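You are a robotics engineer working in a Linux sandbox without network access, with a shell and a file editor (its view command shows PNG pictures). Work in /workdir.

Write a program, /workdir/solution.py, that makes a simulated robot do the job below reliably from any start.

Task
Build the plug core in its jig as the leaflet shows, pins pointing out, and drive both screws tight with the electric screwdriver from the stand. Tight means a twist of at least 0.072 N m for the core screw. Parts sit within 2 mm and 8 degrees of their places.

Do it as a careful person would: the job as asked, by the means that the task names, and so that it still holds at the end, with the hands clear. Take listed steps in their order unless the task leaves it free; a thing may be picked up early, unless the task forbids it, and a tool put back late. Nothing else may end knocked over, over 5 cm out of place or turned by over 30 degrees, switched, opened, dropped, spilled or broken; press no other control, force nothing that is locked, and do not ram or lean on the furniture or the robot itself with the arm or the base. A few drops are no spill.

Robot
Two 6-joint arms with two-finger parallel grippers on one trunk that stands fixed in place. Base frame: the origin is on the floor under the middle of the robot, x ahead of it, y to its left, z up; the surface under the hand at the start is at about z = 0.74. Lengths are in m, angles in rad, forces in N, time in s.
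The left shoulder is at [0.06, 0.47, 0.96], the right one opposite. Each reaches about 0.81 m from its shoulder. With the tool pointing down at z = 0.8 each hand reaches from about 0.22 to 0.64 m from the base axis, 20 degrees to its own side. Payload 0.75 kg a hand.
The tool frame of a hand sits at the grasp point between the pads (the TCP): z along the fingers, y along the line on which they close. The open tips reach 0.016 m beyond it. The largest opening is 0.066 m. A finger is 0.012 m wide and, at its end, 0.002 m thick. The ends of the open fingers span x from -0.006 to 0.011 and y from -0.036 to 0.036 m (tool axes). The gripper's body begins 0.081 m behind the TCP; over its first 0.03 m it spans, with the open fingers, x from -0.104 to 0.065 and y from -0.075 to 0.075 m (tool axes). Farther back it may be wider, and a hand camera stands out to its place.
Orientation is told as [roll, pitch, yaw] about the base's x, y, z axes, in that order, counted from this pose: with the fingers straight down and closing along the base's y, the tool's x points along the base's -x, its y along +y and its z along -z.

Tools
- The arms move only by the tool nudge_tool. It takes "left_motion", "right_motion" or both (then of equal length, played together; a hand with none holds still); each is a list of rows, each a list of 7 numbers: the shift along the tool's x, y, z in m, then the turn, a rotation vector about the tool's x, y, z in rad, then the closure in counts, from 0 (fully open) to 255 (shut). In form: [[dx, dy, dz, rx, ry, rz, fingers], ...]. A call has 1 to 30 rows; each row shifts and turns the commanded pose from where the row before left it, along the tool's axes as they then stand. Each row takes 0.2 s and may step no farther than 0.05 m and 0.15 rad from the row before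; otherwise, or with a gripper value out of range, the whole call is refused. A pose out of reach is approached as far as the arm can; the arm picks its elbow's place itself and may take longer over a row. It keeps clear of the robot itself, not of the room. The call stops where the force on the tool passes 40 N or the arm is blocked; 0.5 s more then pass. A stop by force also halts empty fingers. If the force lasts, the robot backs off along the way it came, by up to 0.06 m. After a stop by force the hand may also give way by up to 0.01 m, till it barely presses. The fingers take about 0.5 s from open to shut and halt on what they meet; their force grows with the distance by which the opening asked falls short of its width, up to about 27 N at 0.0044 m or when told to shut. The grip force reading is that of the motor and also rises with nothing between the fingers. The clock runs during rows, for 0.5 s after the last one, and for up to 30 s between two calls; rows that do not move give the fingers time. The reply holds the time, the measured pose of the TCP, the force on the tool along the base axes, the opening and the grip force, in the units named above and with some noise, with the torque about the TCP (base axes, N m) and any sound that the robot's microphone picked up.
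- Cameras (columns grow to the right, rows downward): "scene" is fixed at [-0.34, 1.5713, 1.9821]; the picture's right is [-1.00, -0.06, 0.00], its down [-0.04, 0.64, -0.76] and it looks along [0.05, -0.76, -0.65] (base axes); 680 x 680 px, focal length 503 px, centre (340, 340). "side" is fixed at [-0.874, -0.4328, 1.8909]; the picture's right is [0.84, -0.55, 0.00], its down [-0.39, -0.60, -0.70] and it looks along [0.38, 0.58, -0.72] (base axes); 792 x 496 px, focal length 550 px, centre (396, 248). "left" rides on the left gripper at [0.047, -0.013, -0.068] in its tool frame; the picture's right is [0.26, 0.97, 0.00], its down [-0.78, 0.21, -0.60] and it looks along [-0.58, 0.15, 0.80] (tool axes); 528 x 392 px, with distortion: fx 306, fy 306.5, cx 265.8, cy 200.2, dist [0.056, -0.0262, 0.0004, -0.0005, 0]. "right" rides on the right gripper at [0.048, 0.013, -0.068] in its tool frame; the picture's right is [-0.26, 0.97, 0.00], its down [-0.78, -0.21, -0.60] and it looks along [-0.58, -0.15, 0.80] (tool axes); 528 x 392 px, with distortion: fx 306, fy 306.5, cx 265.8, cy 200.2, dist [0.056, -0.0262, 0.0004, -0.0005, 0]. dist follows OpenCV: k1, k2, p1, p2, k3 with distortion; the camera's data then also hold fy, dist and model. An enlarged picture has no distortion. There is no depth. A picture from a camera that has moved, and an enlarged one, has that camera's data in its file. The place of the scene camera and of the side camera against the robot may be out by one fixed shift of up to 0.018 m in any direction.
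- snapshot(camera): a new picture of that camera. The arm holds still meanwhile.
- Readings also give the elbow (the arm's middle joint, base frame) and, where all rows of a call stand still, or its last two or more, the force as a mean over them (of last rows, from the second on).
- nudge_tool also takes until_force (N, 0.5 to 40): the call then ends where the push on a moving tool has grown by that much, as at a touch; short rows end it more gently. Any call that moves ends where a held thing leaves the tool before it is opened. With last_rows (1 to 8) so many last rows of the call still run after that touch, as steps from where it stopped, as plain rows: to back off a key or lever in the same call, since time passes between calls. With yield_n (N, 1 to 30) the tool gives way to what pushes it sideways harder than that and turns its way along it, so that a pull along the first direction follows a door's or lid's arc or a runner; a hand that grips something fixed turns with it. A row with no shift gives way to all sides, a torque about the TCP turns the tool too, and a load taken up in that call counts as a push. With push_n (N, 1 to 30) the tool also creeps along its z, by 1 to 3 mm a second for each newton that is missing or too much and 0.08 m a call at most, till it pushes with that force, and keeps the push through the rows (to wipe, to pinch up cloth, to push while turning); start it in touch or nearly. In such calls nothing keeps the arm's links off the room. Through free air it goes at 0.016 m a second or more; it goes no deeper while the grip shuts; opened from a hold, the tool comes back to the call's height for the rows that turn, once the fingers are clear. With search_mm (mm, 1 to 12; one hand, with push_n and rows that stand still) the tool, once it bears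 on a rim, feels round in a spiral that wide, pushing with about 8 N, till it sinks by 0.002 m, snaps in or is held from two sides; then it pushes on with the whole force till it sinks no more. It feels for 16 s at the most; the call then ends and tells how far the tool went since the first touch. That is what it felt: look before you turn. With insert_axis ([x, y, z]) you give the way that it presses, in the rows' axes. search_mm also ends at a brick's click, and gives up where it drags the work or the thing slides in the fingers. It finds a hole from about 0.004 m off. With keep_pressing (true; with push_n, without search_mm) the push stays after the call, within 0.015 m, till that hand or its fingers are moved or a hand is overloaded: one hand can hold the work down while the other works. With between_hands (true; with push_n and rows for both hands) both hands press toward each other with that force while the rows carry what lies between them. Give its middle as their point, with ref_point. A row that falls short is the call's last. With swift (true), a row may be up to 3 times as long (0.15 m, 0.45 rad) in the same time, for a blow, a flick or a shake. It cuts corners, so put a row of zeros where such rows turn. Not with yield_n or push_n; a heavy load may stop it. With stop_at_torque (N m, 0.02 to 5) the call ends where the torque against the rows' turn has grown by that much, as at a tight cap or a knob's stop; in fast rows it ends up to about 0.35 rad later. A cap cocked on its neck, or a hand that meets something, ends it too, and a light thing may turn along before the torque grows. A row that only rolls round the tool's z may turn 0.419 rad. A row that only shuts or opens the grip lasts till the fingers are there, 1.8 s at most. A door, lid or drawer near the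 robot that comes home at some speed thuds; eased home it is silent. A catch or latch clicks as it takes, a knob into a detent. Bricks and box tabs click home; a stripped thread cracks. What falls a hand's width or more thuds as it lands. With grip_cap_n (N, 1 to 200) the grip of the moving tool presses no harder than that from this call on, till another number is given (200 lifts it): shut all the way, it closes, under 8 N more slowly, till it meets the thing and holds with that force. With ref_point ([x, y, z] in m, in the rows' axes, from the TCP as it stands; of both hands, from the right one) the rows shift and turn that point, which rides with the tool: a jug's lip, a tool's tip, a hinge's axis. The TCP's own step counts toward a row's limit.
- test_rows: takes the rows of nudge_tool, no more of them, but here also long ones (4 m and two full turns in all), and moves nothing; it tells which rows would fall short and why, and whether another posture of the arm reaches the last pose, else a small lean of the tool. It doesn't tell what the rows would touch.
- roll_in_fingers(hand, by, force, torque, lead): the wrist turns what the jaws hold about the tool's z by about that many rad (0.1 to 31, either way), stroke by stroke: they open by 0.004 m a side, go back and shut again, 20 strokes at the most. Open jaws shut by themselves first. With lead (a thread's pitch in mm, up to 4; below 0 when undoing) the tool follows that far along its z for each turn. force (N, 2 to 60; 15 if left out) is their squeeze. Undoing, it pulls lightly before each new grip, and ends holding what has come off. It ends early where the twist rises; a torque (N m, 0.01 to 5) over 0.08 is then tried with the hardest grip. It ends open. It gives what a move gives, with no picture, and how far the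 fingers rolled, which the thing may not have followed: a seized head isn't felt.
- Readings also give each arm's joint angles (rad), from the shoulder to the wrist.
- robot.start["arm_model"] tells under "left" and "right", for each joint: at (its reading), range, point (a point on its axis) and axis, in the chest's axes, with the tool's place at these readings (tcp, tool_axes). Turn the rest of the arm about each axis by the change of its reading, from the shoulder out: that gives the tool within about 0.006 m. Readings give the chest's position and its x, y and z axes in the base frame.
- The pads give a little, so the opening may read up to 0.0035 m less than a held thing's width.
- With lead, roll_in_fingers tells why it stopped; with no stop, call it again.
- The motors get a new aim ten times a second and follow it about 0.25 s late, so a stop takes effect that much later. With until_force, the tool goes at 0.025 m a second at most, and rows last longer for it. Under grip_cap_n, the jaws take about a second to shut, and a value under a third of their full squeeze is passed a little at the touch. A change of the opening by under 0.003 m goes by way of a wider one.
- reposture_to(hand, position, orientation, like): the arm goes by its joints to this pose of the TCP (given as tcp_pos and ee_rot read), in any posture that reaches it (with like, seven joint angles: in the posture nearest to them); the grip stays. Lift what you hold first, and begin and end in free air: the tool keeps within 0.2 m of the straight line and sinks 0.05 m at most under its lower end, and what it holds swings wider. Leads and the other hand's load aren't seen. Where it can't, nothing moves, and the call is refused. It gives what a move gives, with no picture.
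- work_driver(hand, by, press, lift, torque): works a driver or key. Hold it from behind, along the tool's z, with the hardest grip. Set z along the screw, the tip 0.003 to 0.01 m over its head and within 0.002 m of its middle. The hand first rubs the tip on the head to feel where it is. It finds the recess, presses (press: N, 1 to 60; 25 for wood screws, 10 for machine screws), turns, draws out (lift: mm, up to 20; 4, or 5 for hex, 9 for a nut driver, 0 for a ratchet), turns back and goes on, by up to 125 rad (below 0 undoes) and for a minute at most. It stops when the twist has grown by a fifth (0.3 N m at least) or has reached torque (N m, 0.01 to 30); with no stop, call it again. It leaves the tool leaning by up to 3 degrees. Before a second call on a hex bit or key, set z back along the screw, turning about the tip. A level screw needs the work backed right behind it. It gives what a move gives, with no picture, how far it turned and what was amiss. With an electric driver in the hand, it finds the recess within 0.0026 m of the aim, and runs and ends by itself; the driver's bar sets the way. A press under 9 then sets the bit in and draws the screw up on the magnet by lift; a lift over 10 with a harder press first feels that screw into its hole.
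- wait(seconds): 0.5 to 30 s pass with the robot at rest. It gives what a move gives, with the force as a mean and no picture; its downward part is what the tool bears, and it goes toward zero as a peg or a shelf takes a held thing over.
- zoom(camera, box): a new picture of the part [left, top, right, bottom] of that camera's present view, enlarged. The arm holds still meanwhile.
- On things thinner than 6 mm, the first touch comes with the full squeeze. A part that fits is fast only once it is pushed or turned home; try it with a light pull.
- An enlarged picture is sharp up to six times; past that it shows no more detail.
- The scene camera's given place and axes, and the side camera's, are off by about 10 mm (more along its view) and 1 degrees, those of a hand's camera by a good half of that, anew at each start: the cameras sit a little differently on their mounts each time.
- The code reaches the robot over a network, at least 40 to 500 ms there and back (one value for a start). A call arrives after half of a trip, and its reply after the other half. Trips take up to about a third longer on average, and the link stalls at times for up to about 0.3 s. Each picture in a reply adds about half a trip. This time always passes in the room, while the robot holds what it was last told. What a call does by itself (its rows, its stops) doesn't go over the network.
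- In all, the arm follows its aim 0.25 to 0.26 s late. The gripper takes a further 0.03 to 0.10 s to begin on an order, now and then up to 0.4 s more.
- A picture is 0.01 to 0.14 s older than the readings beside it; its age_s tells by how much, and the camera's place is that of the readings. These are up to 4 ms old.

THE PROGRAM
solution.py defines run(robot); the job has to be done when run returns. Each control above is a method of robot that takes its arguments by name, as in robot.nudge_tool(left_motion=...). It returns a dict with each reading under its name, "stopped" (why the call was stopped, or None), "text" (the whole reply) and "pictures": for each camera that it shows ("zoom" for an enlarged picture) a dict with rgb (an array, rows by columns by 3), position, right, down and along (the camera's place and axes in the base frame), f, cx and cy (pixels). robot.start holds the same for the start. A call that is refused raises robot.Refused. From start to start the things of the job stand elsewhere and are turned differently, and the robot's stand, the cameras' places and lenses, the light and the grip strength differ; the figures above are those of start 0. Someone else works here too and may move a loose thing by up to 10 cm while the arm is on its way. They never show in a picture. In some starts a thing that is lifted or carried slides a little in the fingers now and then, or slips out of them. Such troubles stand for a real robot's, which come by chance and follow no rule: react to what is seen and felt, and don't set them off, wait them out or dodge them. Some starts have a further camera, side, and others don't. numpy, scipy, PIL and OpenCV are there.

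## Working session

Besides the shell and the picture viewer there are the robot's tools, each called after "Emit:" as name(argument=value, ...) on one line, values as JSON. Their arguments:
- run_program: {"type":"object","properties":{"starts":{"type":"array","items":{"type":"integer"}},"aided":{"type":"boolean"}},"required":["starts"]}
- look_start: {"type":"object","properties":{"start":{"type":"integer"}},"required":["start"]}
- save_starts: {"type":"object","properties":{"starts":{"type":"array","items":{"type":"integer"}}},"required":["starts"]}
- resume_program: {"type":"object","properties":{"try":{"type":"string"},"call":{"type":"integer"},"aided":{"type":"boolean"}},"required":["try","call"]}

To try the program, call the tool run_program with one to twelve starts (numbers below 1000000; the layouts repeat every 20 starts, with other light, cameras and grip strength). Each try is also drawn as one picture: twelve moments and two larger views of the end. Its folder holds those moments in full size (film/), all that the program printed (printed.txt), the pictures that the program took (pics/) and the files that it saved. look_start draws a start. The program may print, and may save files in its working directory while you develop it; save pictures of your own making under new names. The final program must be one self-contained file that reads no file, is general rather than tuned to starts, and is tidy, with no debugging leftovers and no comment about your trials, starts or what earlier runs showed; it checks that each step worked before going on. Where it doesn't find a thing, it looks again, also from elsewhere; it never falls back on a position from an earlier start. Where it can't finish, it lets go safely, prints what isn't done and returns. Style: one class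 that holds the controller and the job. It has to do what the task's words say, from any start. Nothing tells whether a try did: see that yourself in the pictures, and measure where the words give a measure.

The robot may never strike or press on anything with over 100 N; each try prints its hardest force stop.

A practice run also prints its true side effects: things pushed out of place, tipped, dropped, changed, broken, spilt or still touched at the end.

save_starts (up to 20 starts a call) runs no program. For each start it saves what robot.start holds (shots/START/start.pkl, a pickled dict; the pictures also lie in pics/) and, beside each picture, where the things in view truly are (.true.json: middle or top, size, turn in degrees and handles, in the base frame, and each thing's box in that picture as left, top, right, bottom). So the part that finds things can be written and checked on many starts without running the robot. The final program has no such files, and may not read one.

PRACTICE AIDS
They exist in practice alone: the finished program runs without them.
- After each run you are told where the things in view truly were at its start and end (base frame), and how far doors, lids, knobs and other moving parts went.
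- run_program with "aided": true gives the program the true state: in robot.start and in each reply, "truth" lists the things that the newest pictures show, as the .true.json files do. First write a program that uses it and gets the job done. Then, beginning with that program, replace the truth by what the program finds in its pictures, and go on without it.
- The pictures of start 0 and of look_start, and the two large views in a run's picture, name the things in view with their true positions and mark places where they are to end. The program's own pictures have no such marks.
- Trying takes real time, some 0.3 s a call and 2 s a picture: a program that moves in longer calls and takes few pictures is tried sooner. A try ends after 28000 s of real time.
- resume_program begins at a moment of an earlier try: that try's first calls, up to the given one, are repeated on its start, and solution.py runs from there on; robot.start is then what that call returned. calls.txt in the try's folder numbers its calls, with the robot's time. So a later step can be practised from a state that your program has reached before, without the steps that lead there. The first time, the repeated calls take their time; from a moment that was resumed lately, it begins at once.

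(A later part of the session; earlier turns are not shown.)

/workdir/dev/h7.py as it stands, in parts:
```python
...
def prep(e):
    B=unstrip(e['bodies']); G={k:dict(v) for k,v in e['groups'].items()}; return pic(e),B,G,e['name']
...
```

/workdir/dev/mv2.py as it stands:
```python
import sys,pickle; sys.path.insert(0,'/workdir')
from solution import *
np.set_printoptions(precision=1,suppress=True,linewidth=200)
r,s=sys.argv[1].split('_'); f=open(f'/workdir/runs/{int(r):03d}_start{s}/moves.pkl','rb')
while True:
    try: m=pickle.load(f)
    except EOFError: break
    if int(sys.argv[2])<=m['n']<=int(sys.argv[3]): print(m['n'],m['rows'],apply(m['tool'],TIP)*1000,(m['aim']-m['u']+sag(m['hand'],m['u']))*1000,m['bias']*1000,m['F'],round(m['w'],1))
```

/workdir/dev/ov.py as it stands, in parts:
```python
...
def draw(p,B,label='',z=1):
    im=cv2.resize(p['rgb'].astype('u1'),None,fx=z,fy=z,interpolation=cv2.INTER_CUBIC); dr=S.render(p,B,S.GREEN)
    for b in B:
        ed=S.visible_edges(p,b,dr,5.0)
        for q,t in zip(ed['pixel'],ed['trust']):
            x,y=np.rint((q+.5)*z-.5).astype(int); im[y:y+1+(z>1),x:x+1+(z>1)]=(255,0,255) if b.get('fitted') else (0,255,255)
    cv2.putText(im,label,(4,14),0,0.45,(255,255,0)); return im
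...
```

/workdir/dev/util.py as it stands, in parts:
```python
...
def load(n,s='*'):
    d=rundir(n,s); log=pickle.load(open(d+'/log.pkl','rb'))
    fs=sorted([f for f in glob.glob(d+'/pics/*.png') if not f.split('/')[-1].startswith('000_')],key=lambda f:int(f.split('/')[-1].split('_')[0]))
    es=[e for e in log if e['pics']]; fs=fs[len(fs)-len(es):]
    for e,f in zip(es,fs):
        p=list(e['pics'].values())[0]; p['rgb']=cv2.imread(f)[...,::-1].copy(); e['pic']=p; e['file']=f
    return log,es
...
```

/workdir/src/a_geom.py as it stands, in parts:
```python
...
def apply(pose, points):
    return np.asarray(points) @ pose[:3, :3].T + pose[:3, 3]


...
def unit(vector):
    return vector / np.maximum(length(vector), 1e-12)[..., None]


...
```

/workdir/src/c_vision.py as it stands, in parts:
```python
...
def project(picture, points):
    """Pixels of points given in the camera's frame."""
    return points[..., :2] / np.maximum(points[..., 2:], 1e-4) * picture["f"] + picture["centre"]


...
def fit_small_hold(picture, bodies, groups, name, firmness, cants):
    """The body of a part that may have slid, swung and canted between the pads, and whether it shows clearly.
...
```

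```bash
cd /workdir; cat src/g_drive.py src/z_run.py; cat dev/harness.py; cat dev/full.py; cat lg
```

```text
    # ------------------------------------------------------------ the screwdriver

    def head_of(self, name):
        return apply(self.pose_of(name), SCREW_LENGTH * MM * UP)

    def driver_is_away(self):
        return self.base.get("driver") == "stand" and abs(yaw_of(self.socket["driver"])) < 20 * DEG

    def take_driver(self):
        """Takes the driver from the side, so that the camera looks down its shaft; returns the hand that has it."""
        if self.base.get("driver") in HANDS:
            return self.base["driver"]
        self.locate("driver")
        hand, grip, width, skew = self.plan_grip("driver")
        if self.socket["driver"] is None:
            self.pick("driver", hand, grip, width, skew)
            return hand
        self.set_fingers(hand, OPEN)
        self.travel(hand, self.pose_of("driver") @ grip @ at(0, 0, -50))
        for tolerance in (2 * MM, 1 * MM):
            seen = self.look_at(hand, "stand", 0.11)
            if "driver" not in seen:
                if self.setbacks % 4 == 3:
                    self.forget("driver" if seen else "stand")
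                raise InterruptedError("the driver cannot be made out in its stand")
            self.approach(hand, self.pose_of("driver") @ grip, tolerance=tolerance, tries=4, stride=15 * MM)
        self.pinch(hand, "driver", grip, width)
        self.approach(hand, raised(self.tool(hand), 0.08), self.bit(), 3 * MM, 2)
        return hand

    def bit(self):
        return self.local["driver"][:3, 3]

    def see_bit(self, target):
        """Measures how the driver sits in the fingers and where the target is under its bit."""
        if not self.sees_held("driver", target, apply(self.pose_of("driver"), 0.06 * UP), 0.05):
            raise InterruptedError(f"the driver cannot be made out over the {target}")

    def over_screw(self, name, attitude, level):
        """The tool's pose that has the bit at a level (mm) over the screw's head."""
        return frame(attitude[:3, :3], self.head_of(name) + level * MM * UP) @ inverse(self.local["driver"])

    def off_screw(self, name):
        return (self.pose_of("driver")[:3, 3] - self.head_of(name)) / MM

    def sees_bit_in(self, name):
        self.see_bit("cover")
        return length(self.off_screw(name)[:2]) < 2.6

    def set_bit(self, name, hand, attitude):
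        """Brings the bit down on the screw's head and stirs till it drops into the recess."""
        self.travel(hand, self.over_screw(name, attitude, 20))
        for _ in range(3):
            for level in (5, 2):
                self.see_bit("cover")
                self.approach(hand, self.over_screw(name, attitude, level), self.bit(), level * 0.35 * MM)
            self.load[hand] = -2.5
            self.stir(hand, [self.over_screw(name, attitude, -3)] * 8, [MM] * 7 + [0], self.bit())
            if self.sees_bit_in(name):
                return
            self.draw_out(hand, self.bit())
        raise InterruptedError(f"the bit does not find the head of the {name}")

    def run_down(self, name, hand, attitude):
        """Presses, which starts the motor, for twice the time that the screw needs to run down and come tight."""
        self.note_seated(name, "cover", SEATS[name][1] @ at(0, 0, -SCREW_TRAVEL))
        joints, force, firm = self.joints_for(hand, self.over_screw(name, attitude, -5)), DRIVING_PRESS, 0
        self.press(hand, joints, force / 4)
        self.press(hand, joints, force, 8)
        for _ in range(9):
            was_firm = self.force(hand)[2] > DRIVING_PRESS - 3
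            force += np.clip(DRIVING_PRESS - self.force(hand)[2], -2, 3)
            self.press(hand, joints, force, 6)
            firm += was_firm and self.force(hand)[2] > DRIVING_PRESS - 2
            if firm == 4 or self.off_screw(name)[2] < -13 or force > 1.7 * DRIVING_PRESS:
                break
        for force in (5, 1):
            self.press(hand, self.joints[hand], force)
        if firm < 4 or not self.sees_bit_in(name):
            raise InterruptedError(f"the bit has not stayed firmly in the {name}")

    def drive(self, name):
        """Drives one screw; after a mishap it begins with a look at the core and a fresh grip on the driver."""
        if self.setbacks:
            self.return_driver()
            self.settle_core()
        hand, attitudes = self.take_driver(), self.goals_of("driver")
        choice = self.easiest("driver", attitudes, self.variety(len(attitudes)))
        if choice is None:
            raise InterruptedError("the driver does not get to the screws the way it is held")
        self.set_bit(name, hand, attitudes[choice])
        self.run_down(name, hand, attitudes[choice])
        self.draw_out(hand, self.bit())

    def stand_driver(self, hand):
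        """Lets the held driver down into its stand, turned as nearly as it was as the hand can."""
        def goal(level):
            return self.over_stand(level)[choice] @ inverse(self.local["driver"])

        choice = self.easiest("driver", self.over_stand(0), abs(DRIVER_TURNS) / 3)
        if choice is None:
            self.put_down("driver", hand)
            raise InterruptedError("the driver does not get to its stand the way it is held")
        self.travel(hand, goal(20))
        for level in (8, 4):
            self.see_bit("stand")
            self.approach(hand, goal(level), self.bit(), level * 0.25 * MM, 4)
        self.lower(hand, goal(-12), self.bit(), 4 * MM, 2.5 * TOUCH)
        if length(gap_between(self.tool(hand), goal(-14), self.bit())[:3]) > 7.5 * MM:
            raise InterruptedError("the bit missed the hole of the stand")
        self.approach(hand, goal(-60), self.bit(), 3 * MM, 1)
        self.approach(hand, goal(-64.5), tolerance=1 * MM, tries=3, stride=2.5 * MM)
        for opening in (self.opening(hand) + 3, OPEN):
            self.set_fingers(hand, opening)
        self.note_seated("driver", "stand", DRIVER_SOCKET @ frame(about_z(DRIVER_TURNS[choice] * DEG)))
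        self.approach(hand, self.tool(hand) @ at(0, 0, -55), tolerance=5 * MM, tries=1, stride=15 * MM)
        seen = self.look_at(hand, "stand", 0.11)
        if seen and "driver" not in seen:
            self.forget("driver")
            raise InterruptedError("the driver does not stand in its stand")

    def return_driver(self):
        for _ in range(4):
            if not self.driver_is_away():
                self.stand_driver(self.take_driver())

    def settle_core(self):
        """Sees to it that the closed core still lies in its jig."""
        if "cover" in self.base and not self.is_seen_seated("cover"):
            self.forget("shell")
            self.last_seen["core"], self.large_parts = self.last_seen["shell"], ("core",)
        if "core" in self.large_parts:
            self.persist(self.fit, "core")
            self.forget("core")
            self.large_parts = ("shell", "cover")
            for name in STEPS:
                self.note_seated(name, SEATS[name][0], self.socket[name])

    # ------------------------------------------------------------ the job as a whole

    def get_clear(self):
        """After a mishap: lifts the hands off the work and notes what they have lost."""
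        for hand in set(HANDS) - self.parked:
            held = next((name for name, base in self.base.items() if base == hand), None)
            self.relax(hand)
            if apply(self.tool(hand), TIP)[2] < TABLE + (0.22 if held == "driver" else 0.06):
                self.draw_out(hand, self.bit() if held == "driver" else TIP)
            if held:
                self.set_fingers(hand, 0)
            if held and self.opening(hand) < 1:
                self.forget(held)
            if held not in self.base:
                self.set_fingers(hand, OPEN)
            elif held != "driver" and self.setbacks % 3 == 0:
                self.put_down(held, hand)

    def persist(self, step, *arguments):
        """Does a step, and after a mishap gets clear and does it again."""
        before, self.setbacks = self.setbacks, 0
        while self.setbacks < 12:
            try:
                if self.setbacks:
                    self.get_clear()
                outcome, self.setbacks = step(*arguments), before
                return outcome
            except InterruptedError as mishap:
                print("Mishap:", mishap)
                self.setbacks += 1
        raise RuntimeError("too many mishaps in one step")

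    def work(self):
        self.persist(self.survey)
        for name in FIXTURES:
            self.persist(self.find, name)
        for name in POCKETS:
            self.persist(self.locate, name)
        for name in STEPS:
            if name == "cover":
                self.mend(name)
            self.persist(self.fit, name)
        for _ in range(3):
            for name in self.loose:
                self.persist(self.drive, name)
            self.persist(self.return_driver)
            self.persist(self.settle_core)
            self.loose = [name for name in self.loose if not self.persist(self.is_seen_seated, name)]
            if not self.loose:
                return
        raise RuntimeError("a screw's head stays above the cover")

    def free_hands(self):
        """Puts away what the hands still hold, and takes them clear of the work."""
        for name, hand in list(self.base.items()):
            if hand in HANDS and name == "driver" and self.setbacks < 6:
                self.return_driver()
            elif hand in HANDS:
                self.put_down(name, hand)
        for hand in sorted(set(HANDS) - self.parked):
            self.park(hand)

    def run(self):
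        for stage in (self.work, lambda: self.persist(self.free_hands)):
            try:
                stage()
            except (RuntimeError, self.robot.Refused) as trouble:
                print("Cannot go on:", trouble)
        undone = [f"the {name} is not fitted" for name in STEPS if name not in self.done]
        undone += [f"the {name} is not tight" for name in self.loose]
        undone += ["the core is out of its jig"] * ("core" in self.large_parts)
        undone += ["the driver is not back in its stand"] * (not self.driver_is_away())
        print("Not done: " + "; ".join(undone) if undone else "The plug core is built and both screws are tight.")


def run(robot):
    PlugCoreJob(robot).run()
# ---- development harness (not part of the final program)
import pickle, time, os, traceback, warnings
warnings.filterwarnings("ignore",message="Gimbal")
np.set_printoptions(precision=2,suppress=True,linewidth=200)
LOG=[None]; LAST=[None]; NCALL=[0]; JOB=[None]
def log(*a):
    if LOG[0] is None: LOG[0]=open('log.txt','w')
    print(f'[{NCALL[0]}]',*a,file=LOG[0],flush=True)
def ps(T): return '(%.1f %.1f %.1f | %.1f %.1f %.1f)'%(*(T[:3,3]*1000),*Rotation.from_matrix(T[:3,:3]).as_euler('xyz',degrees=True))
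def ss(v): return '(%.1f %.1f %.1f | %.1f %.1f %.1f)'%tuple(v/spread(1,1,1,1,1,1))
class Counted:
    def __init__(s,r): s.r=r; s.start=r.start; s.Refused=r.Refused; s.moves=[]
    def __getattr__(s,n):
        def f(**k):
            out=getattr(s.r,n)(**k); NCALL[0]+=1
            if out.get('stopped'): log('STOPPED',out['stopped'])
            t=out['text']
            if 'out of reach' in t: i=t.find('out of reach'); log('SHORT',t[i+40:i+240].split('\n')[0])
            for key in ('heard','sound','microphone'):
                if key in t.lower(): i=t.lower().find(key); log('SOUND',t[max(0,i-30):i+120].replace('\n',' ')); break
            if out.get('truth'):
                for q in out['truth']: TRUTH[q['name']]=q
                TRUTH['all']=out['truth']
            return out
        return f
TRUTH={}; T0=time.time()
_track=track
def track(picture,bodies,groups):
    out=_track(picture,bodies,groups); TRACKS.append((picture,bodies,groups,out)); return out
TRACKS=[]; GUESS=[]; _worth=worth
def worth(g): GUESS.append(g); return _worth(g)
def dump(tag):
    if not TRACKS: return ''
    picture,bodies,groups,out=max(TRACKS,key=lambda t:evidence(t[3][0])); TRACKS.clear()
    key=lambda m: next((k for k,v in SHAPES.items() if v['points'] is m['points']),None) or float(np.min(abs(m['points'][:,1]))*2000-.4)
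    strip=lambda B:[{**{k:v for k,v in b.items() if k!='edges'},'model':key(b['model'])} for b in B]
    with open('fits.pkl','ab') as f: pickle.dump(dict(n=NCALL[0],tag=tag,png=cv2.imencode('.jpg',picture['rgb'].astype('u1'),[1,97,cv2.IMWRITE_JPEG_SAMPLING_FACTOR,cv2.IMWRITE_JPEG_SAMPLING_FACTOR_444])[1],f=picture['f'],centre=picture['centre'],bodies=strip(bodies),groups=groups,out=strip(out[0])),f)
    return ' '.join('%s %.2f/%d %s'%(b['name'],b['match'],b['shown'],ss(out[1][b['name']]['step'])) for b in out[0] if b['fitted'] and b['shown']>0)
class Dev(PlugCoreJob):
    def study(s,hand,picture,doubts,*a,**k):
        TRACKS.clear(); r=super().study(hand,picture,doubts,*a,**k); log('  study',hand[0],dump('study')); return r
    def recognise(s,hand,wide,votes,point,name):
        TRACKS.clear(); t=time.process_time(); r=super().recognise(hand,wide,votes,point,name); log('  recognise',hand[0],name,point[:2]*1000,r,dump('recognise'),'%.1fs'%(time.process_time()-t)); return r
    def close_look(s,hand,name,point,reach):
        t=time.process_time(); look,g=super().close_look(hand,name,point,reach); TRACKS.clear()
        log('  close',hand[0],name,point*1000,[('F' if q['rest'] is not None else 'L')+'%.2f/%d'%(q['bodies'][0]['match'],q['bodies'][0]['shown']) for q in g[:3]],'%.1fs'%(time.process_time()-t))
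        B=look['bodies']+(g[0]['bodies'] if g else []); TRACKS.append((look,B,{},(B,{'sought':{'step':np.zeros(6)}}))); dump('close'); s.checkpoint('close',name=name,point=point,hand=hand,reach=reach); return look,g
    def identify(s,name,look,guesses):
        t=time.process_time(); GUESS.clear(); r=super().identify(name,look,guesses); TRACKS.clear()
        G=sorted({id(g):g for g in GUESS if len(g['bodies'])>1}.values(),key=_worth,reverse=True); mid=SHAPES[kind_of(name)]['points']; mid=(mid.max(0)+mid.min(0))/2
        log(' IDENT',name,r,'%.0fs'%(time.process_time()-t),*['%s%d %s %s t%.0f;'%('F' if g['rest'] is not None else 'L',_worth(g),np.array([b['match'] for b in g['bodies']]),(apply(g['pose'],mid)*1000).round(),np.arccos(np.clip(g['pose'][2,2],-1,1))/DEG) for g in G[:2]],
            'TRUE',[(*[round(v*1000) for v in q['centre']],q.get('tilt')) for q in TRUTH.get('all',[]) if q['name'].endswith(kind_of(name))]); return r
    def find_mount(s,hand):
        TRACKS.clear(); r=super().find_mount(hand); log('mount',hand,[('%.2f'%t[3][0][0]['match'],ss(t[3][1]['fingers']['step'])) for t in TRACKS]); dump('mount'); return r
    def send(s,hand,aims,**k):
        r=super().send(hand,aims,**k)
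        with open('moves.pkl','ab') as f: pickle.dump(dict(n=NCALL[0],hand=hand,rows=len(aims),aim=s.aim[hand],u=s.joints[hand],tool=s.tool(hand),bias=s.bias[hand],F=s.reading[hand+'_contact_force'],M=s.reading[hand+'_ft_torque'],w=s.opening(hand),t=s.reading['time_s'],held=[n for n,b in s.base.items() if b==hand]),f)
        return r
    def approach(s,hand,goal,point=TIP,*a,**k):
        n=NCALL[0]; r=super().approach(hand,goal,point,*a,**k); log('  approach',NCALL[0]-n,ss(gap_between(s.tool(hand),goal,point))); return r
    def reset_aim(s,hand):
        b,t=s.bias[hand],s.tool(hand); super().reset_aim(hand); log(' RESET',hand,b*1000,ss(gap_between(t,s.tool(hand),TIP)))
    def travel(s,hand,goal):
        r=super().travel(hand,goal); log(' travel',hand[0],s.joints[hand],ss(gap_between(s.tool(hand),goal,TIP))); return r
    def where(s,hand):
        n=next((n for n,b in s.base.items() if b==hand and n in SEATS and SEATS[n][0] in s.base),None)
        return ss(step_between(s.over_seat(n,0),s.pose_of(n))) if n else ''
    def stir(s,hand,poses,radii,point=TIP):
        super().stir(hand,poses,radii,point); log('    stir',s.where(hand),s.force(hand),'%.1f'%s.load[hand])
    def lower(s,hand,goal,point=TIP,*a,**k):
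        n=NCALL[0]; r=super().lower(hand,goal,point,*a,**k); log('  lower',NCALL[0]-n,ss(gap_between(s.tool(hand),goal,point)),s.force(hand),s.where(hand)); return r
    def plan_grip(s,name):
        t=time.process_time(); r=super().plan_grip(name); log('PLAN',name,r[0],'lean %.0f'%(np.arcsin((s.pose_of(name)@r[1])[2,0])/DEG),r[2:],'at',ps(s.pose_of(name)),s.base[name],'%.1fs'%(time.process_time()-t)); return r
    def put_down(s,name,hand):
        log('PUT DOWN',name); super().put_down(name,hand); log(' put at',s.last_seen[name]*1000)
    def feel_in(s,name,hand,dip):
        log(' FEEL',name,dip); return super().feel_in(name,hand,dip)
    def sees_held(s,name,*a):
        r=super().sees_held(name,*a); log('  held',r,s.where(s.base[name])); return r
    def sees_hold(s,name,picture):
        hand=s.base[name]; B,G=s.scene(hand,{name:HELD}); tl=lambda: np.arccos(np.clip(s.pose_of(name)[2,2],-1,1))/DEG; t0=tl()
        r=super().sees_hold(name,picture); TRACKS.clear(); TRACKS.append((picture,B,G,s.scene(hand,{name:HELD}))); dump('hold')
        q=min([q for q in TRUTH.get('all',[]) if q['name'].endswith(kind_of(name))],key=lambda q:length(np.array(q['centre'])-s.middle_of(name)),default={})
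        log('  HOLD',name,r,ss(step_between(G[name]['pose'],inverse(s.mount[hand])@s.local[name]@inverse([b for b in B if b['name']==name][0]['pose'])@G[name]['pose'])),'tilt %.0f>%.0f true %s'%(t0,tl(),q.get('tilt',0 if q else None))); return r
    def pinch(s,hand,name,grip,width):
        try: super().pinch(hand,name,grip,width)
        finally: log('  pinch',name,width,'%.1f'%s.opening(hand))
    def sits_right(s,hand,name):
        r=super().sits_right(hand,name); log(' SITS',name,r); return r
    def probe(s,tag):
        hand=s.base['driver']; p=s.picture(hand,apply(s.pose_of('driver'),(0,0,.003)),.012)
        B,G=s.scene(hand,{'driver':HELD}); TRACKS.clear(); TRACKS.append((p,B,G,(B,G))); dump(tag)
        log('S',tag,min(((s.pose_of('driver')[:3,3]-s.head_of(n))*1000 for n in SCREWS),key=length),s.reading[hand+'_contact_force'],[(q.get('pivot') or q['centre'],q.get('tilt'),q.get('yaw',q.get('now'))) for q in TRUTH.get('all',[]) if q['name'].endswith(('screw','shaft','driver'))])
    def sees_bit_in(s,name):
        r=super().sees_bit_in(name); s.probe('check'); return r
    def press(s,hand,joints,force,rows=1):
        super().press(hand,joints,force,rows)
        if force>0: log('FELT %.1f'%force,s.force(hand),min((s.off_screw(n) for n in SCREWS),key=length))
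    def persist(s,step,*a):
        def wrapped_step(*a):
            try: return step(*a)
            except InterruptedError as e: log('MISHAP',e); s.checkpoint('mishap'); raise
        log('STEP',step.__name__,*a); r=super().persist(wrapped_step,*a); s.checkpoint(step.__name__); return r
    def checkpoint(s,tag,**extra):
        if tag in('fit','mishap','failed'): log('TRUTH',[(q['name'][-7:],*[round(v*1000) for v in q['centre']],q.get('yaw'),q.get('tilt')) for q in TRUTH.get('all',[]) if abs(q['centre'][1])<.46 and not q['name'].endswith(('leaflet','shaft',': o'))])
        log('CHECKPOINT',tag,'t=%.0f'%s.reading['time_s']); d={k:v for k,v in s.__dict__.items() if k not in('robot','overviews')}; d['reading']={k:v for k,v in s.reading.items() if k!='pictures'}
        d['lens']={h:dict(s.robot.start['pictures'][h],rgb=np.zeros((392,528,0))) for h in HANDS}
        d['extra']=extra; d['truth']=TRUTH.get('all'); pickle.dump(d,open(f'state{NCALL[0]}.pkl','wb'))
    @classmethod
    def resume(cls,robot,run,n):
        s=cls.__new__(cls); d=pickle.load(open(f'/workdir/runs/{run}/state{n}.pkl','rb')); s.robot=Counted(robot); s.robot.start=dict(robot.start,pictures=d.pop('lens')); s.__dict__.update(d); s.overviews=[]; NCALL[0]=n; s.done={k for k in SEATS if s.base.get(k)==SEATS[k][0]}; s.loose=list(SCREWS); s.large_parts=d.get('large_parts',('shell','cover'))
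        if 'core' not in s.slots: s.slots['core']=len(s.estimate)+np.arange(4); s.estimate=np.pad(s.estimate,(0,4)); s.covariance=np.pad(s.covariance,(0,4))
        return s
    @classmethod
    def auto(cls,robot):
        import glob
        for f in sorted(glob.glob('/workdir/runs/0[3-9]*/calls.txt'),reverse=True):
            d=os.path.dirname(f)
            for l in open(f):
                w=l.split()
                if len(w)>2 and w[0].isdigit() and abs(float(w[1])-robot.start['time_s'])<.11 and os.path.exists(f'{d}/state{w[0]}.pkl'):
                    if np.allclose(pickle.load(open(f'{d}/state{w[0]}.pkl','rb'))['reading']['right_tcp_pos'],robot.start['right_tcp_pos'],atol=.002): return cls.resume(robot,os.path.basename(d),int(w[0]))
    limit=2700
    def route_to(s,*a):
        if time.time()-T0>s.limit: raise RuntimeError('dev time limit')
        return super().route_to(*a)
    def work(s):
        try: super().work(); log('FINISHED')
        except Exception: log('FAILED',traceback.format_exc()); print(traceback.format_exc()[-100:]); s.checkpoint('failed')
        s.report()
    def report(s):
        for n in s.base: log('MAP',n,s.base[n],ps(s.pose_of(n)))
        for h in HANDS: log('ERR',h,s.estimate[s.slots[h]][:8]/DEG,ss(s.estimate[s.slots[h]][8:14]),'bias',s.bias[h]*1000)
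def run(robot):
    Dev(Counted(robot)).run()
#!/bin/bash
# lg RUN_START from to [width] [exclude]
d=$(ls -d /workdir/runs/$(printf %03d ${1%_*})_start${1#*_}); awk -F'[][]' -v a=$2 -v b=$3 '$2>=a && $2<=b' $d/log.txt | grep -v -E "${5:-CHECKPOINT|MAP|TRUTH}" | sed -E 's/ -?0\.0 \| -?0\.0 -?0\.0 /|/g; s/first /1/g; s/second /2/g; s/ \| /|/g; s/\] +/]/' | cut -c1-${4:-170}
```

```bash
cd /workdir; ./lg 46_153 260 350 150 | head -90; cat dev/h7.py; cat dev/h8.py; cat dev/ed.py
```

```text
[264]travel l [-0.8   0.95  1.   -0.07  1.04 -0.04] (1.7 -1.3 0.4|-0.2 0.0 0.1)
[265]study l jig 0.96/1615 (0.4 0.2 0.2|-0.1 0.1 -0.1) shell 0.94/2067 (0.1 0.5|-0.5) 1fork 0.97/228 (0.5 0.5|0.2) 2fork 0.96/235 (-0.2 0.2 0.7|0.5 -0
[265]SITS 2fork True
[265]STEP fit divider
[265]PLAN divider right lean -40 (np.int64(3), 0) at (462.7 -229.4 744.1|0.0 -0.0 -62.6) holder 0.2s
[269]RESET right [ -0.71 -12.22  13.62  -5.1   -2.71   4.59] (-0.1 -0.1 0.1|-0.0 0.0 -0.0)
[271]travel r [ 0.24  0.91  1.33  0.78  1.21 -2.17] (1.2 0.5 1.4|0.2 -0.4 0.1)
[272]study r holder 1.00/740 (-0.0 2.3 0.1|0.0 0.1 0.8) divider 0.97/275 (-0.6 0.3 0.0|-0.1 -0.3 0.8) carrier 0.83/240 (-0.4 -0.4 0.0|0.0 -0.2 -1.7) 1
[275]approach 3 (-0.6 -0.9 -0.3|-0.2 0.2 -0.1)
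[276]study r holder 0.95/1061 (0.1 -0.4 0.1|-0.1 0.2 0.1) divider 0.66/340 (-0.4 0.2 0.0|-0.3 -0.3 0.7) carrier 0.68/55 (-0.0 -0.6 0.0|0.0 -0.1 -2.0) 
[280]approach 4 (0.6 0.8 0.9|0.1 -0.2 0.0)
[287]lower 6 (1.1 0.7 1.3|0.2 -0.2 0.1) [-1.3 -0.3  0.8] 
[289]pinch divider 3 2.2
[292]approach 3 (0.4 0.2 2.2|-0.1 -0.1 -0.2)
[293]approach 1 (-1.4 -0.3 1.4|-0.1 0.1 -0.1)
[295]travel r [ 0.75  1.17  0.71  0.71  0.87 -1.15] (3.8 -2.2 -6.4|-0.4 -0.0 -0.4)
[296]HOLD divider True (-1.0 0.3 0.0|0.0 -3.0 -0.3) tilt 0>3 true 1
[297]travel r [ 0.73  1.16  0.78  0.67  0.85 -1.15] (1.0 1.1 3.7|0.1 -0.0 0.2)
[298]study r jig 0.98/727 (-0.3 -0.3 -0.5|0.1 0.2 0.3) shell 0.83/1191 (0.1 0.4|-0.4) 1fork 0.83/147 (0.0 0.3|-0.4) 2fork 0.82/194 (-0.3 0.2|-0.8) div
[298]held True (0.4 0.2 31.7|-0.0 -0.1 -0.4)
[300]approach 2 (0.5 0.7 1.3|0.2 -0.1 -0.3)
[301]study r jig 0.96/1265 (0.2 0.9 -0.4|0.1 0.1 0.3) shell 0.74/2017 (0.4 0.5|-0.9) 1fork 0.83/148 (0.1 0.5|1.2) 2fork 0.82/171 (-0.4 0.3|0.9) divide
[301]held True (0.2 0.8 18.0|10.2 0.8 0.6)
[301]FEEL divider [ 0.3 -1. ]
[304]approach 3 (0.3 -0.4 -0.2|0.0 0.4 0.1)
[305]lower 1 (0.7 0.5 0.3|0.2 0.1 0.2) [-2.1 -1.1  0.7] (1.2 -0.1 8.7|10.1 0.7 -0.1)
[306]lower 1 (1.1 0.3 -1.2|-0.2 0.3 0.2) [-4.  -6.5  5.7] (-0.6 -0.2 9.0|10.3 1.1 -0.2)
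[306]lower 0 (1.4 1.9 -2.3|-0.2 0.3 0.2) [-4.  -6.5  5.7] (-0.6 -0.2 9.0|10.3 1.1 -0.2)
[306]lower 0 (0.0 0.0 -6.0|-0.2 0.3 0.2) [-4.  -6.5  5.7] (-0.6 -0.2 9.0|10.3 1.1 -0.2)
[307]stir (-1.0 0.4 9.6|0.1 0.1 -0.1) [-3.  -2.5  3.5] 0.0
[307]lower 0 (0.0 0.0 -7.6|-0.1 0.1 0.1) [-3.  -2.5  3.5] (-1.0 0.4 9.6|0.1 0.1 -0.1)
[309]stir (1.5 -1.8 13.4|-0.8 -0.7 -0.3) [ 0.1  0.7 -1. ] -0.0
[311]travel r [ 0.73  1.11  0.76  0.64  0.92 -1.09] (1.1 1.1 7.0|0.2 -0.5 0.2)
[312]HOLD divider True (-0.1 0.0|-0.0) tilt 1>1 true 3
[313]travel r [ 0.73  1.16  0.76  0.67  0.87 -1.14] (-1.7 -1.9 -4.2|-0.3 0.3 -0.1)
[314]study r jig 0.99/635 (-0.1 -0.4 -0.2|-0.0 -0.0 0.0) shell 0.87/996 (0.0 0.3|-1.6) 1fork 0.78/144 (0.1 0.6|1.1) 2fork 0.88/154 (-0.2 0.5|-0.1) div
[314]held True (-2.4 3.0 38.9|0.3 0.2 0.7)
[317]approach 3 (-0.4 0.1 -0.4|0.0 0.3 0.2)
[318]study r jig 0.93/1245 (0.3 0.4 -0.3|0.1 0.1 0.2) shell 0.75/2059 (0.2 0.3|-1.8) 1fork 0.84/144 (0.2 0.6|0.9) 2fork 0.78/175 (-0.4 0.3|0.8) divide
[318]held True (-0.2 1.6 18.0|10.3 -3.1 -0.1)
[318]FEEL divider [-1. -1.]
[322]approach 4 (0.4 -1.0 0.2|-0.0 0.1 0.1)
[326]lower 4 (0.4 -0.4 -0.9|-0.1 -0.0 0.2) [-1.6  0.1  3.7] (2.0 0.1 10.0|10.0 -2.9 -0.2)
[326]lower 0 (0.8 1.1 -2.2|-0.1 -0.0 0.2) [-1.6  0.1  3.7] (2.0 0.1 10.0|10.0 -2.9 -0.2)
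[326]lower 0 (1.2 2.6 -3.4|-0.1 -0.0 0.2) [-1.6  0.1  3.7] (2.0 0.1 10.0|10.0 -2.9 -0.2)
[326]lower 0 (0.0 0.0 -7.0|-0.1 -0.0 0.2) [-1.6  0.1  3.7] (2.0 0.1 10.0|10.0 -2.9 -0.2)
[327]stir (-0.0 -1.0 8.8|9.9 -3.4 0.3) [-1.7 -4.4  0.7] 0.0
[328]stir (0.0 -1.0 7.1|10.0 -3.1 0.1) [-1.1 -0.3  1.8] -0.9
[329]stir (0.9 -1.6 7.2|0.3 0.2 -0.2) [-1.9 -1.   0.6] 0.0
[333]lower 4 (-0.4 -0.1 -2.5|-0.0 0.6 0.3) [-1.1 -0.7  3.1] (0.9 -1.1 4.5|0.6 0.1 -0.3)
[338]approach 3 (0.8 0.4 1.2|0.3 0.3 -0.1)
[339]approach 1 (0.4 -0.7 -1.1|0.0 0.3 -0.1)
[341]study r jig 0.67/1025 (-0.1 0.4 -0.2|0.2 0.0 0.2) shell 0.24/1491 (0.4 -0.8|-1.8) 1fork 0.17/168 (-0.1 -0.5|1.5) 2fork 0.16/223 (0.1 0.2|-0.1) di
[341]SITS divider False
[345]travel l [-0.79  0.98  0.96 -0.08  1.06 -0.04] (0.5 -0.7 0.9|-0.2 -0.1 0.1)
[346]study l jig 0.81/1622 (-0.1 -0.2 -0.0|-0.1 0.1 -0.1) shell 0.26/1974 (-0.4 -0.7|0.2) 1fork 0.31/228 (0.1 1.1|-1.5) 2fork 0.12/234 (0.1 0.5|-0.4) 
[346]SITS divider False
[350]travel r [0.88 1.03 0.97 0.02 0.72 0.02] (0.3 -0.8 -4.1|-0.3 0.3 -0.1)
from ov import *
import time; sys.path.insert(0,'/tmp'); import old_sol as O
D=[e for e in pickle.load(open('/workdir/dev/holds.pkl','rb')) if 'screw' in e['name']]
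def prep(e):
    B=unstrip(e['bodies']); G={k:dict(v) for k,v in e['groups'].items()}; return pic(e),B,G,e['name']
def tilt(e,b): up=[q for q in e['bodies'] if q['name']=='jig'][0]['pose'][:3,2]; return np.arccos(np.clip(up@b['pose'][:3,2],-1,1))/S.DEG
if __name__=='__main__':
  out=[]; t=time.time(); ims=[]
  for e in D:
    a,oa=O.fit_small_hold(*prep(e),0.1); P=prep(e); b,ob=S.fit_small_hold(*P,0.1,(0,3,-3,6,-6,10,-10))
    cant=np.arcsin(e['bodies'][0]['pose'][:3,1]@b['pose'][:3,2])/S.DEG
    out.append('%s:%d T%s old %d%s new %d%s c%.0f q%.2f m%.2f'%(e['run'],e['n'],e['true'],tilt(e,a),'' if oa else 'X',tilt(e,b),'' if ob else 'X',cant,b['clarity'],b['match']))
  for i in range(0,len(out),3): print(' | '.join(out[i:i+3]))
  print((time.time()-t)/len(D))
from h7 import *
ims=[]
for k in sys.argv[1:]:
    e=[e for e in D if '%s:%d'%(e['run'],e['n'])==k][0]; P=prep(e); b,ok=S.fit_small_hold(*P,0.1,(0,3,-3,6,-6,10,-10))
    c=S.project(P[0],S.apply(b['pose'],(0,0,.014))).astype(int)*2; im=np.pad(draw(dict(P[0],rgb=255*(P[0]['rgb']/255)**.6),P[1],'',2),((200,200),(200,200),(0,0)))[c[1]:c[1]+400,c[0]+40:c[0]+360].copy()
    cv2.putText(im,k+' T%s'%e['true'],(4,14),0,0.5,(255,255,0)); ims.append(im)
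ims+=[ims[0]*0]*(-len(ims)%4); cv2.imwrite('/workdir/v/m.png',np.vstack([np.hstack(ims[i:i+4]) for i in range(0,len(ims),4)])[...,::-1])
def sub(f,a,b):
    f='/workdir/'+f; s=open(f).read(); assert s.count(a)==1,(f,s.count(a),a); open(f,'w').write(s.replace(a,b,1))
def span(f,a,b,new):
    f='/workdir/'+f; s=open(f).read(); assert s.count(a)==1,(f,s.count(a),a); i=s.index(a); k=s.index(b,i+1) if b else len(s); open(f,'w').write(s[:i]+new+s[k:])
A,B,C,D,E,F,G,H='src/a_geom.py src/b_shapes.py src/c_vision.py src/d_arm.py src/e_job.py src/f_handle.py src/g_drive.py dev/harness.py'.split()
```

```bash
cd /workdir; python dev/mv2.py 46_153 328 341; python dev/ov.py 46_153 318 341 346; grep -n "^ *33[3-9] \|^ *34[01] " runs/046_start153/calls.txt | cut -c1-220; ./lg 46_153 350 460 200 "CHECKPOINT|MAP|TRUTH|travel|study|approach" | head -40
```

```text
328 7 [472.5  39.  773.9] [ 6.7 15.3  5.6  2.3 -1.8 -4.2] [ 1.  -2.5  7.3  0.2 -1.8 -3.6] [-1.1, -0.3, 1.8] 2.2
329 7 [473.8  37.4 774.3] [ -3.9  20.6 -17.8  -3.7  12.3   1.1] [ 1.  -2.5  7.3  0.2 -1.8 -3.6] [-1.9, -1.0, 0.6] 2.2
330 1 [474.7  37.5 773.9] [ 2.6 10.4  3.6 -1.  -2.2 -3.8] [ 1.  -2.5  7.3  0.2 -1.8 -3.6] [0.7, 0.5, 0.5] 2.2
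331 1 [474.   37.6 772.5] [ 4.9 12.3  4.4 -0.7  1.2 -3. ] [ 1.  -2.5  7.3  0.2 -1.8 -3.6] [-0.5, -0.3, 1.2] 2.2
332 1 [473.9  37.6 772.4] [ 3.8 14.4  3.8  2.3 -2.3 -2.2] [ 1.  -2.5  7.3  0.2 -1.8 -3.6] [0.0, -0.6, 0.4] 2.2
333 1 [474.1  37.5 771.6] [ 1.3 16.3  4.8  5.7  0.5 -6. ] [ 1.  -2.5  7.3  0.2 -1.8 -3.6] [-1.1, -0.7, 3.1] 2.2
334 1 [474.1  37.7 771.4] [ 1.3 -3.4  7.4 -3.6 -1.3 -1.8] [ 1.  -2.5  7.3  0.2 -1.8 -3.6] [0.2, 0.4, 0.2] 2.2
335 1 [474.7  37.7 772.1] [ 0.1 -1.1  6.2  3.5  2.8 -1.4] [ 1.  -2.5  7.3  0.2 -1.8 -3.6] [1.4, -0.2, 0.4] 7.1
336 1 [474.1  37.7 772.1] [ -3.9 -18.7   7.2  -3.2   0.3   1.5] [ 1.  -2.5  7.3  0.2 -1.8 -3.6] [3.1, 3.5, -1.4] 7.2
337 1 [473.6  37.1 776.1] [  1.1 -17.8   6.1  -8.4   1.   10.3] [ 0.7 -6.1  7.3 -0.2 -1.5 -2.8] [3.2, 3.2, -3.2] 7.4
338 1 [473.9  37.3 779.9] [  1.  -15.   -3.7   3.8   5.    0.7] [ 0.7 -6.1  7.3 -0.2 -1.5 -2.8] [2.3, 1.9, -2.2] 7.8
339 1 [474.3  38.4 798.2] [ -5.9 -14.   -3.4   0.5   4.    1.1] [ 0.7 -6.1  3.4  0.4 -0.1 -2.6] [1.6, 1.0, -2.0] 7.9
340 1 [474.2  38.2 798.6] [ -5.6 -12.7  -4.6   0.    3.3  -1.5] [-0.8 -6.1  2.   0.4  0.6 -2.3] [-0.4, 0.5, -1.5] 65.8
333:333 585.0 s nudge_tool
334:334 586.0 s nudge_tool
335:335 591.7 s nudge_tool
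336:336 592.6 s nudge_tool
337:337 593.6 s nudge_tool
338:338 594.6 s nudge_tool
339:339 595.5 s nudge_tool
340:340 596.8 s nudge_tool
341:341 597.0 s zoom
[351]SITS divider False
[356]SITS divider False
[356]STEP fit shell
[357]SITS shell False
[359]SITS shell False
[364]SITS shell False
[369]SITS shell False
[371]SITS shell False
[374]recognise l shell [ 578.21 -106.21] False shell 0.43/240 (-12.3 -12.0 -2.8|-0.4 1.9 3.3) 2.5s
[374]recognise l shell [ 556.39 -157.59] False  0.2s
[375]recognise l cover [ 578.1  -106.21] False cover 0.49/255 (-12.3 -11.0 -3.0|0.3 3.0 -2.6) 2.4s
[375]recognise l cover [ 556.28 -157.59] False  0.2s
[377]recognise l shell [386.34 184.89] False  0.2s
[378]recognise l shell [464.97  12.04] False shell 0.47/2267 (0.9 11.3 -0.3|2.9 7.1 -2.8) 1.4s
[378]recognise l cover [386.44 184.92] False  0.2s
[379]recognise l cover [465.1   12.09] False cover 0.44/2291 (-1.2 12.5 5.0|1.8 -5.2 -16.3) 0.8s
[384]recognise r shell [554.58 -78.12] False  0.2s
[384]recognise r shell [393.77 198.13] False  0.2s
[384]recognise r cover [554.58 -78.12] False  0.2s
[384]recognise r cover [393.77 198.13] False  0.2s
[390]recognise l shell [391.07 172.79] False shell 0.85/486 (0.3 -2.4 5.5|-0.4 -0.9 -7.8) 0.8s
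[390]recognise l shell [554.78 -86.07] False  0.2s
[390]recognise l shell [ 512.28 -126.55] False  0.2s
[391]recognise l cover [391.1  172.76] True cover 0.85/490 (0.5 -2.6 6.0|-1.0 -1.4 -8.0) 0.8s
[399]recognise r shell [ 510.16 -178.79] False shell 0.44/311 (-0.4 6.6 0.6|0.9 -0.7 0.8) 2.6s
[399]recognise r shell [552.53 -76.1 ] False  0.2s
[405]recognise l shell [ 554.78 -156.83] True shell 0.75/511 (3.1 2.8 -3.0|35.1 11.4 -0.1) 1.9s
[405]MISHAP no hand can get at the shell
[412]recognise r shell [ 510.64 -222.67] False  0.2s
[412]recognise r shell [472.32  -7.91] False  0.2s
[412]recognise r shell [ 518.96 -137.14] False  0.2s
[412]recognise r cover [472.32  -7.91] False  0.2s
[412]recognise r cover [ 510.64 -222.67] False  0.2s
[412]recognise r cover [ 518.96 -137.14] False  0.2s
[414]recognise r shell [464.03 -21.38] False  0.2s
[414]recognise r shell [ 562.22 -126.57] False  0.2s
[414]FAILED Traceback (most recent call last):
[414]ERR left [-1.55  0.61 -0.54  4.51 -1.7   1.9   0.06 -0.42] (-0.9 -1.2 0.7|-0.1 0.2 0.1) bias [ 3.69  2.17  5.77 -0.47 -0.77 -1.91]
[414]ERR right [ 0.9   0.8  -0.6  -2.24 -1.22 -0.1  -0.78 -0.17] (-1.3 0.4 0.9|-0.3 0.0 -0.0) bias [ 0.13  4.99 -4.57 -0.51  1.77 -1.14]
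[414]STEP free_hands
```

View /workdir/v/m.png

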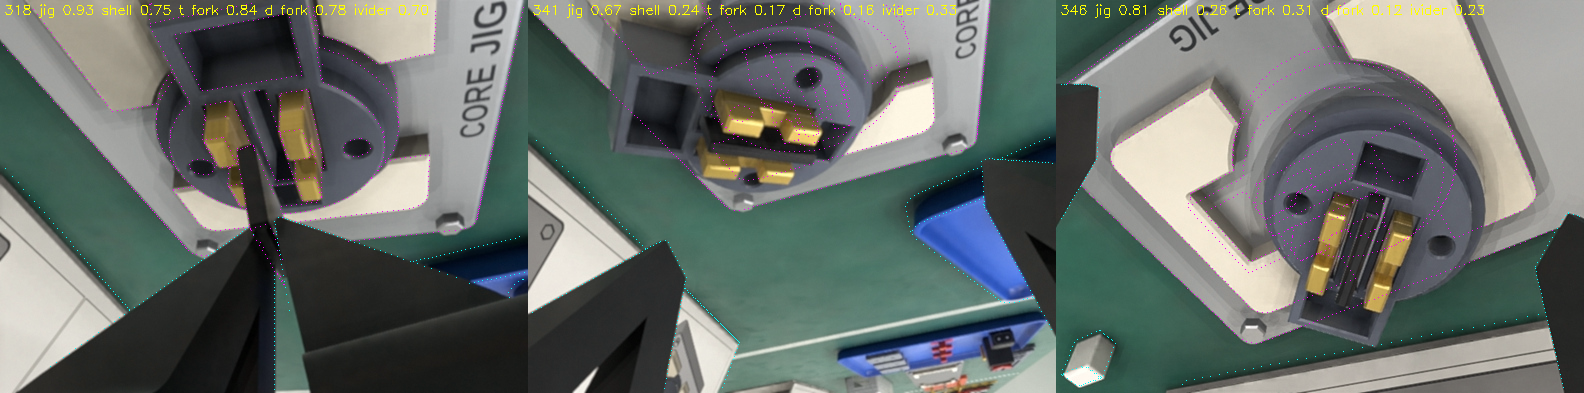

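```bash
cd /workdir; cat dev/lay.py; cat > dev/h9.py <<'E'
from h7 import *
def side(e):
    b=[q for q in e['bodies'] if q['name']==e['name']][0]; return abs(S.unit(b['pose'][:3,3])@b['pose'][:3,2])
L=sorted(D,key=side); print([('%s:%d'%(e['run'],e['n']),round(side(e),2)) for e in L[:4]+L[30:32]+L[-2:]])
ims=[]
for e in L[:4]+L[30:32]+L[-2:]:
    P=prep(e); b,ok=S.fit_small_hold(*P,0.1,(0,))
    c=S.project(P[0],S.apply(b['pose'],(0,0,.018))).astype(int)*3; im=np.pad(draw(dict(P[0],rgb=255*(P[0]['rgb']/255)**.5),P[1],'',3),((200,200),(200,200),(0,0)))[c[1]+40:c[1]+360,c[0]+40:c[0]+360].copy(); ims.append(im)
cv2.imwrite('/workdir/v/m.png',np.vstack([np.hstack(ims[i:i+4]) for i in range(0,len(ims),4)])[...,::-1])
E
python dev/h9.py
```

```text
import sys,json,glob,pickle; sys.path[:0]=['/workdir','/workdir/dev']
from solution import *
class Fake:
    def __init__(s,k): s.start=pickle.load(open(f'/workdir/shots/{k}/start.pkl','rb'))
def layout(k):
    T={}
    for f in glob.glob(f'/workdir/shots/{k}/pics/*true.json'):
        d=json.load(open(f))
        for q in (d if isinstance(d,list) else d.get('things',d)): T[q['name']]=q
    j=PlugCoreJob(Fake(k))
    def put(n,t,z,off=(0,0)):
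        if t in T:
            q=T[t]; j.note_standing(n,frame(about_z(q['yaw']*DEG),(*q['centre'][:2],z))@at(*off,0))
    put('holder','core parts holder',TABLE); put('tray','shell tray',TABLE); put('stand','electric cross screwdriver',TABLE); put('leaflet','core leaflet',TABLE,(0,-96))
    put('shell','core shell',.744,(-5,0)); put('cover','core cover',.744,(-4,0)); put('cutout','thermal cutout',TABLE)
    j.note_standing('jig',frame(about_z(-np.pi/2),j.pose_of('stand')[:3,3]+(-.068,.22,0))); j.note_seated('driver','stand',at(0,0,6)); j.mount={'right':0,'left':0}
    for n,(x,y) in POCKETS.items():
        if n not in j.base: j.note_seated(n,'holder',at(x,y,4))
    return j,T
if __name__=='__main__':
  import time
  for k in map(int,sys.argv[1:]) if sys.argv[1:] else range(20):
    j,T=layout(k); s=''; t=time.time()
    for n in [*STEPS,'driver']:
        if n not in j.base: s+=' ?'; j.note_seated(n,*SEATS[n]); continue
        try:
            h,g,w,sk=j.plan_grip(n); tool=j.pose_of(n)@g; j.joints[h]=j.joints_for(h,tool); j.note_carried(n,h,j.pose_of(n))
            s+=' %s%d/%d%s'%(h[0],w,np.arcsin(tool[2,0])/DEG,'*'*(j.easiest(n,j.goals_of(n)) is None))
        except InterruptedError as e: s+=' NONE'
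        if n!='driver': j.note_seated(n,*SEATS[n])
    print(k,s,'%.0fs'%(time.time()-t))
[('42_103:840', np.float64(0.18)), ('42_103:974', np.float64(0.19)), ('42_113:949', np.float64(0.21)), ('42_113:1392', np.float64(0.22)), ('44_125:617', np.float64(0.93)), ('46_144:563', np.float64(0.93)), ('46_154:508', np.float64(1.0)), ('36_35:600', np.float64(1.0))]
```

View /workdir/v/m.png

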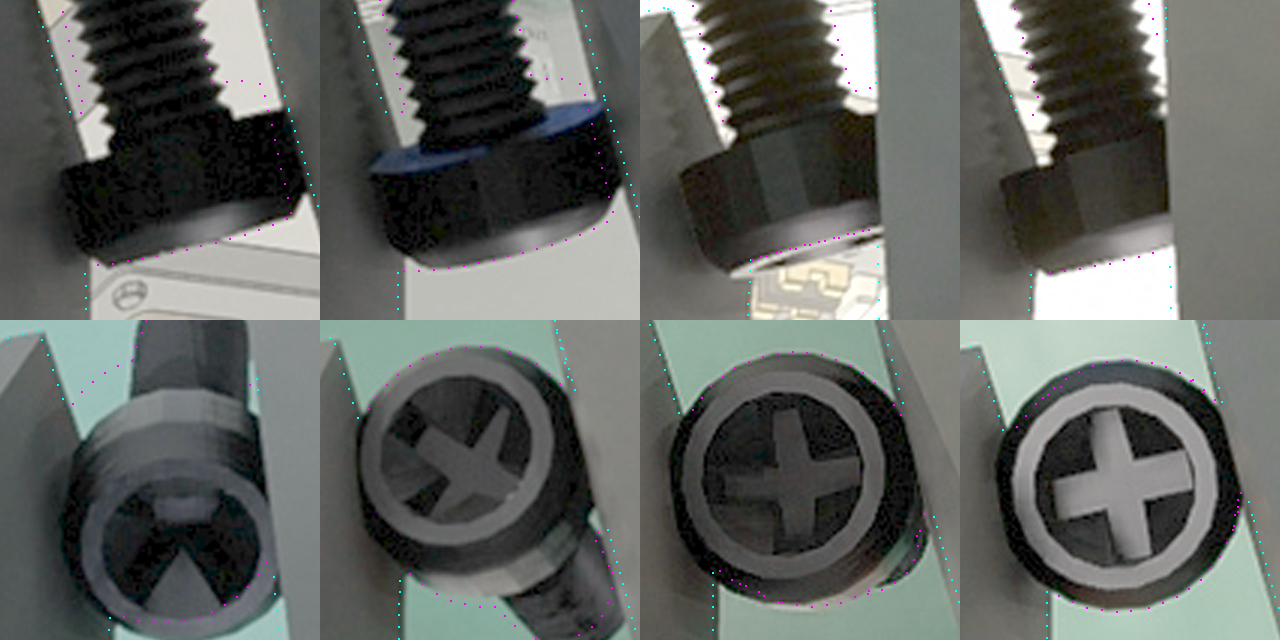

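```bash
cd /workdir; python - <<'E'
import json,glob
for f in glob.glob('shots/0/pics/*true.json')[:1]:
    d=json.load(open(f))
    for q in (d if isinstance(d,list) else d.get('things',d)):
        if 'screw' in q['name']: print(q)
E
cat > dev/h9.py <<'E'
from h7 import *
def side(e):
    b=[q for q in e['bodies'] if q['name']==e['name']][0]; return abs(S.unit(b['pose'][:3,3])@b['pose'][:3,2])
L=sorted(D,key=side); L=L[:4]+L[4:20:4]
ims=[]
for e in L:
    P=prep(e); b,ok=S.fit_small_hold(*P,0.1,(0,))
    c=S.project(P[0],S.apply(b['pose'],(0,0,.011))).astype(int)*2; im=np.pad(draw(dict(P[0],rgb=255*(P[0]['rgb']/255)**.5),P[1],'',2),((250,250),(200,200),(0,0)))[c[1]:c[1]+500,c[0]+50:c[0]+350].copy(); ims.append(im)
cv2.imwrite('/workdir/v/m.png',np.vstack([np.hstack(ims[i:i+4]) for i in range(0,len(ims),4)])[...,::-1])
E
python dev/h9.py
```

```text
{'name': 'core screw', 'centre': [0.273, 0.001, 0.755], 'size': [0.009, 0.009, 0.021], 'yaw': -96.0, 'tilt': 0, 'foot_top_z': [0.744, 0.765]}
{'name': 'electric cross screwdriver', 'centre': [0.489, -0.08, 0.899], 'size': [0.042, 0.042, 0.134], 'yaw': -90.0, 'tilt': 0, 'foot_top_z': [0.832, 0.966], 'box': [744, 200, 785, 245]}
{'name': 'electric cross screwdriver shaft', 'centre': [0.49, -0.08, 0.795], 'moves': 'turns', 'axis': [-0.01, 0.0, 1.0], 'pivot': [0.49, -0.08, 0.746], 'now': 0.0, 'shut_open': [0.0, 360.0]}
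```

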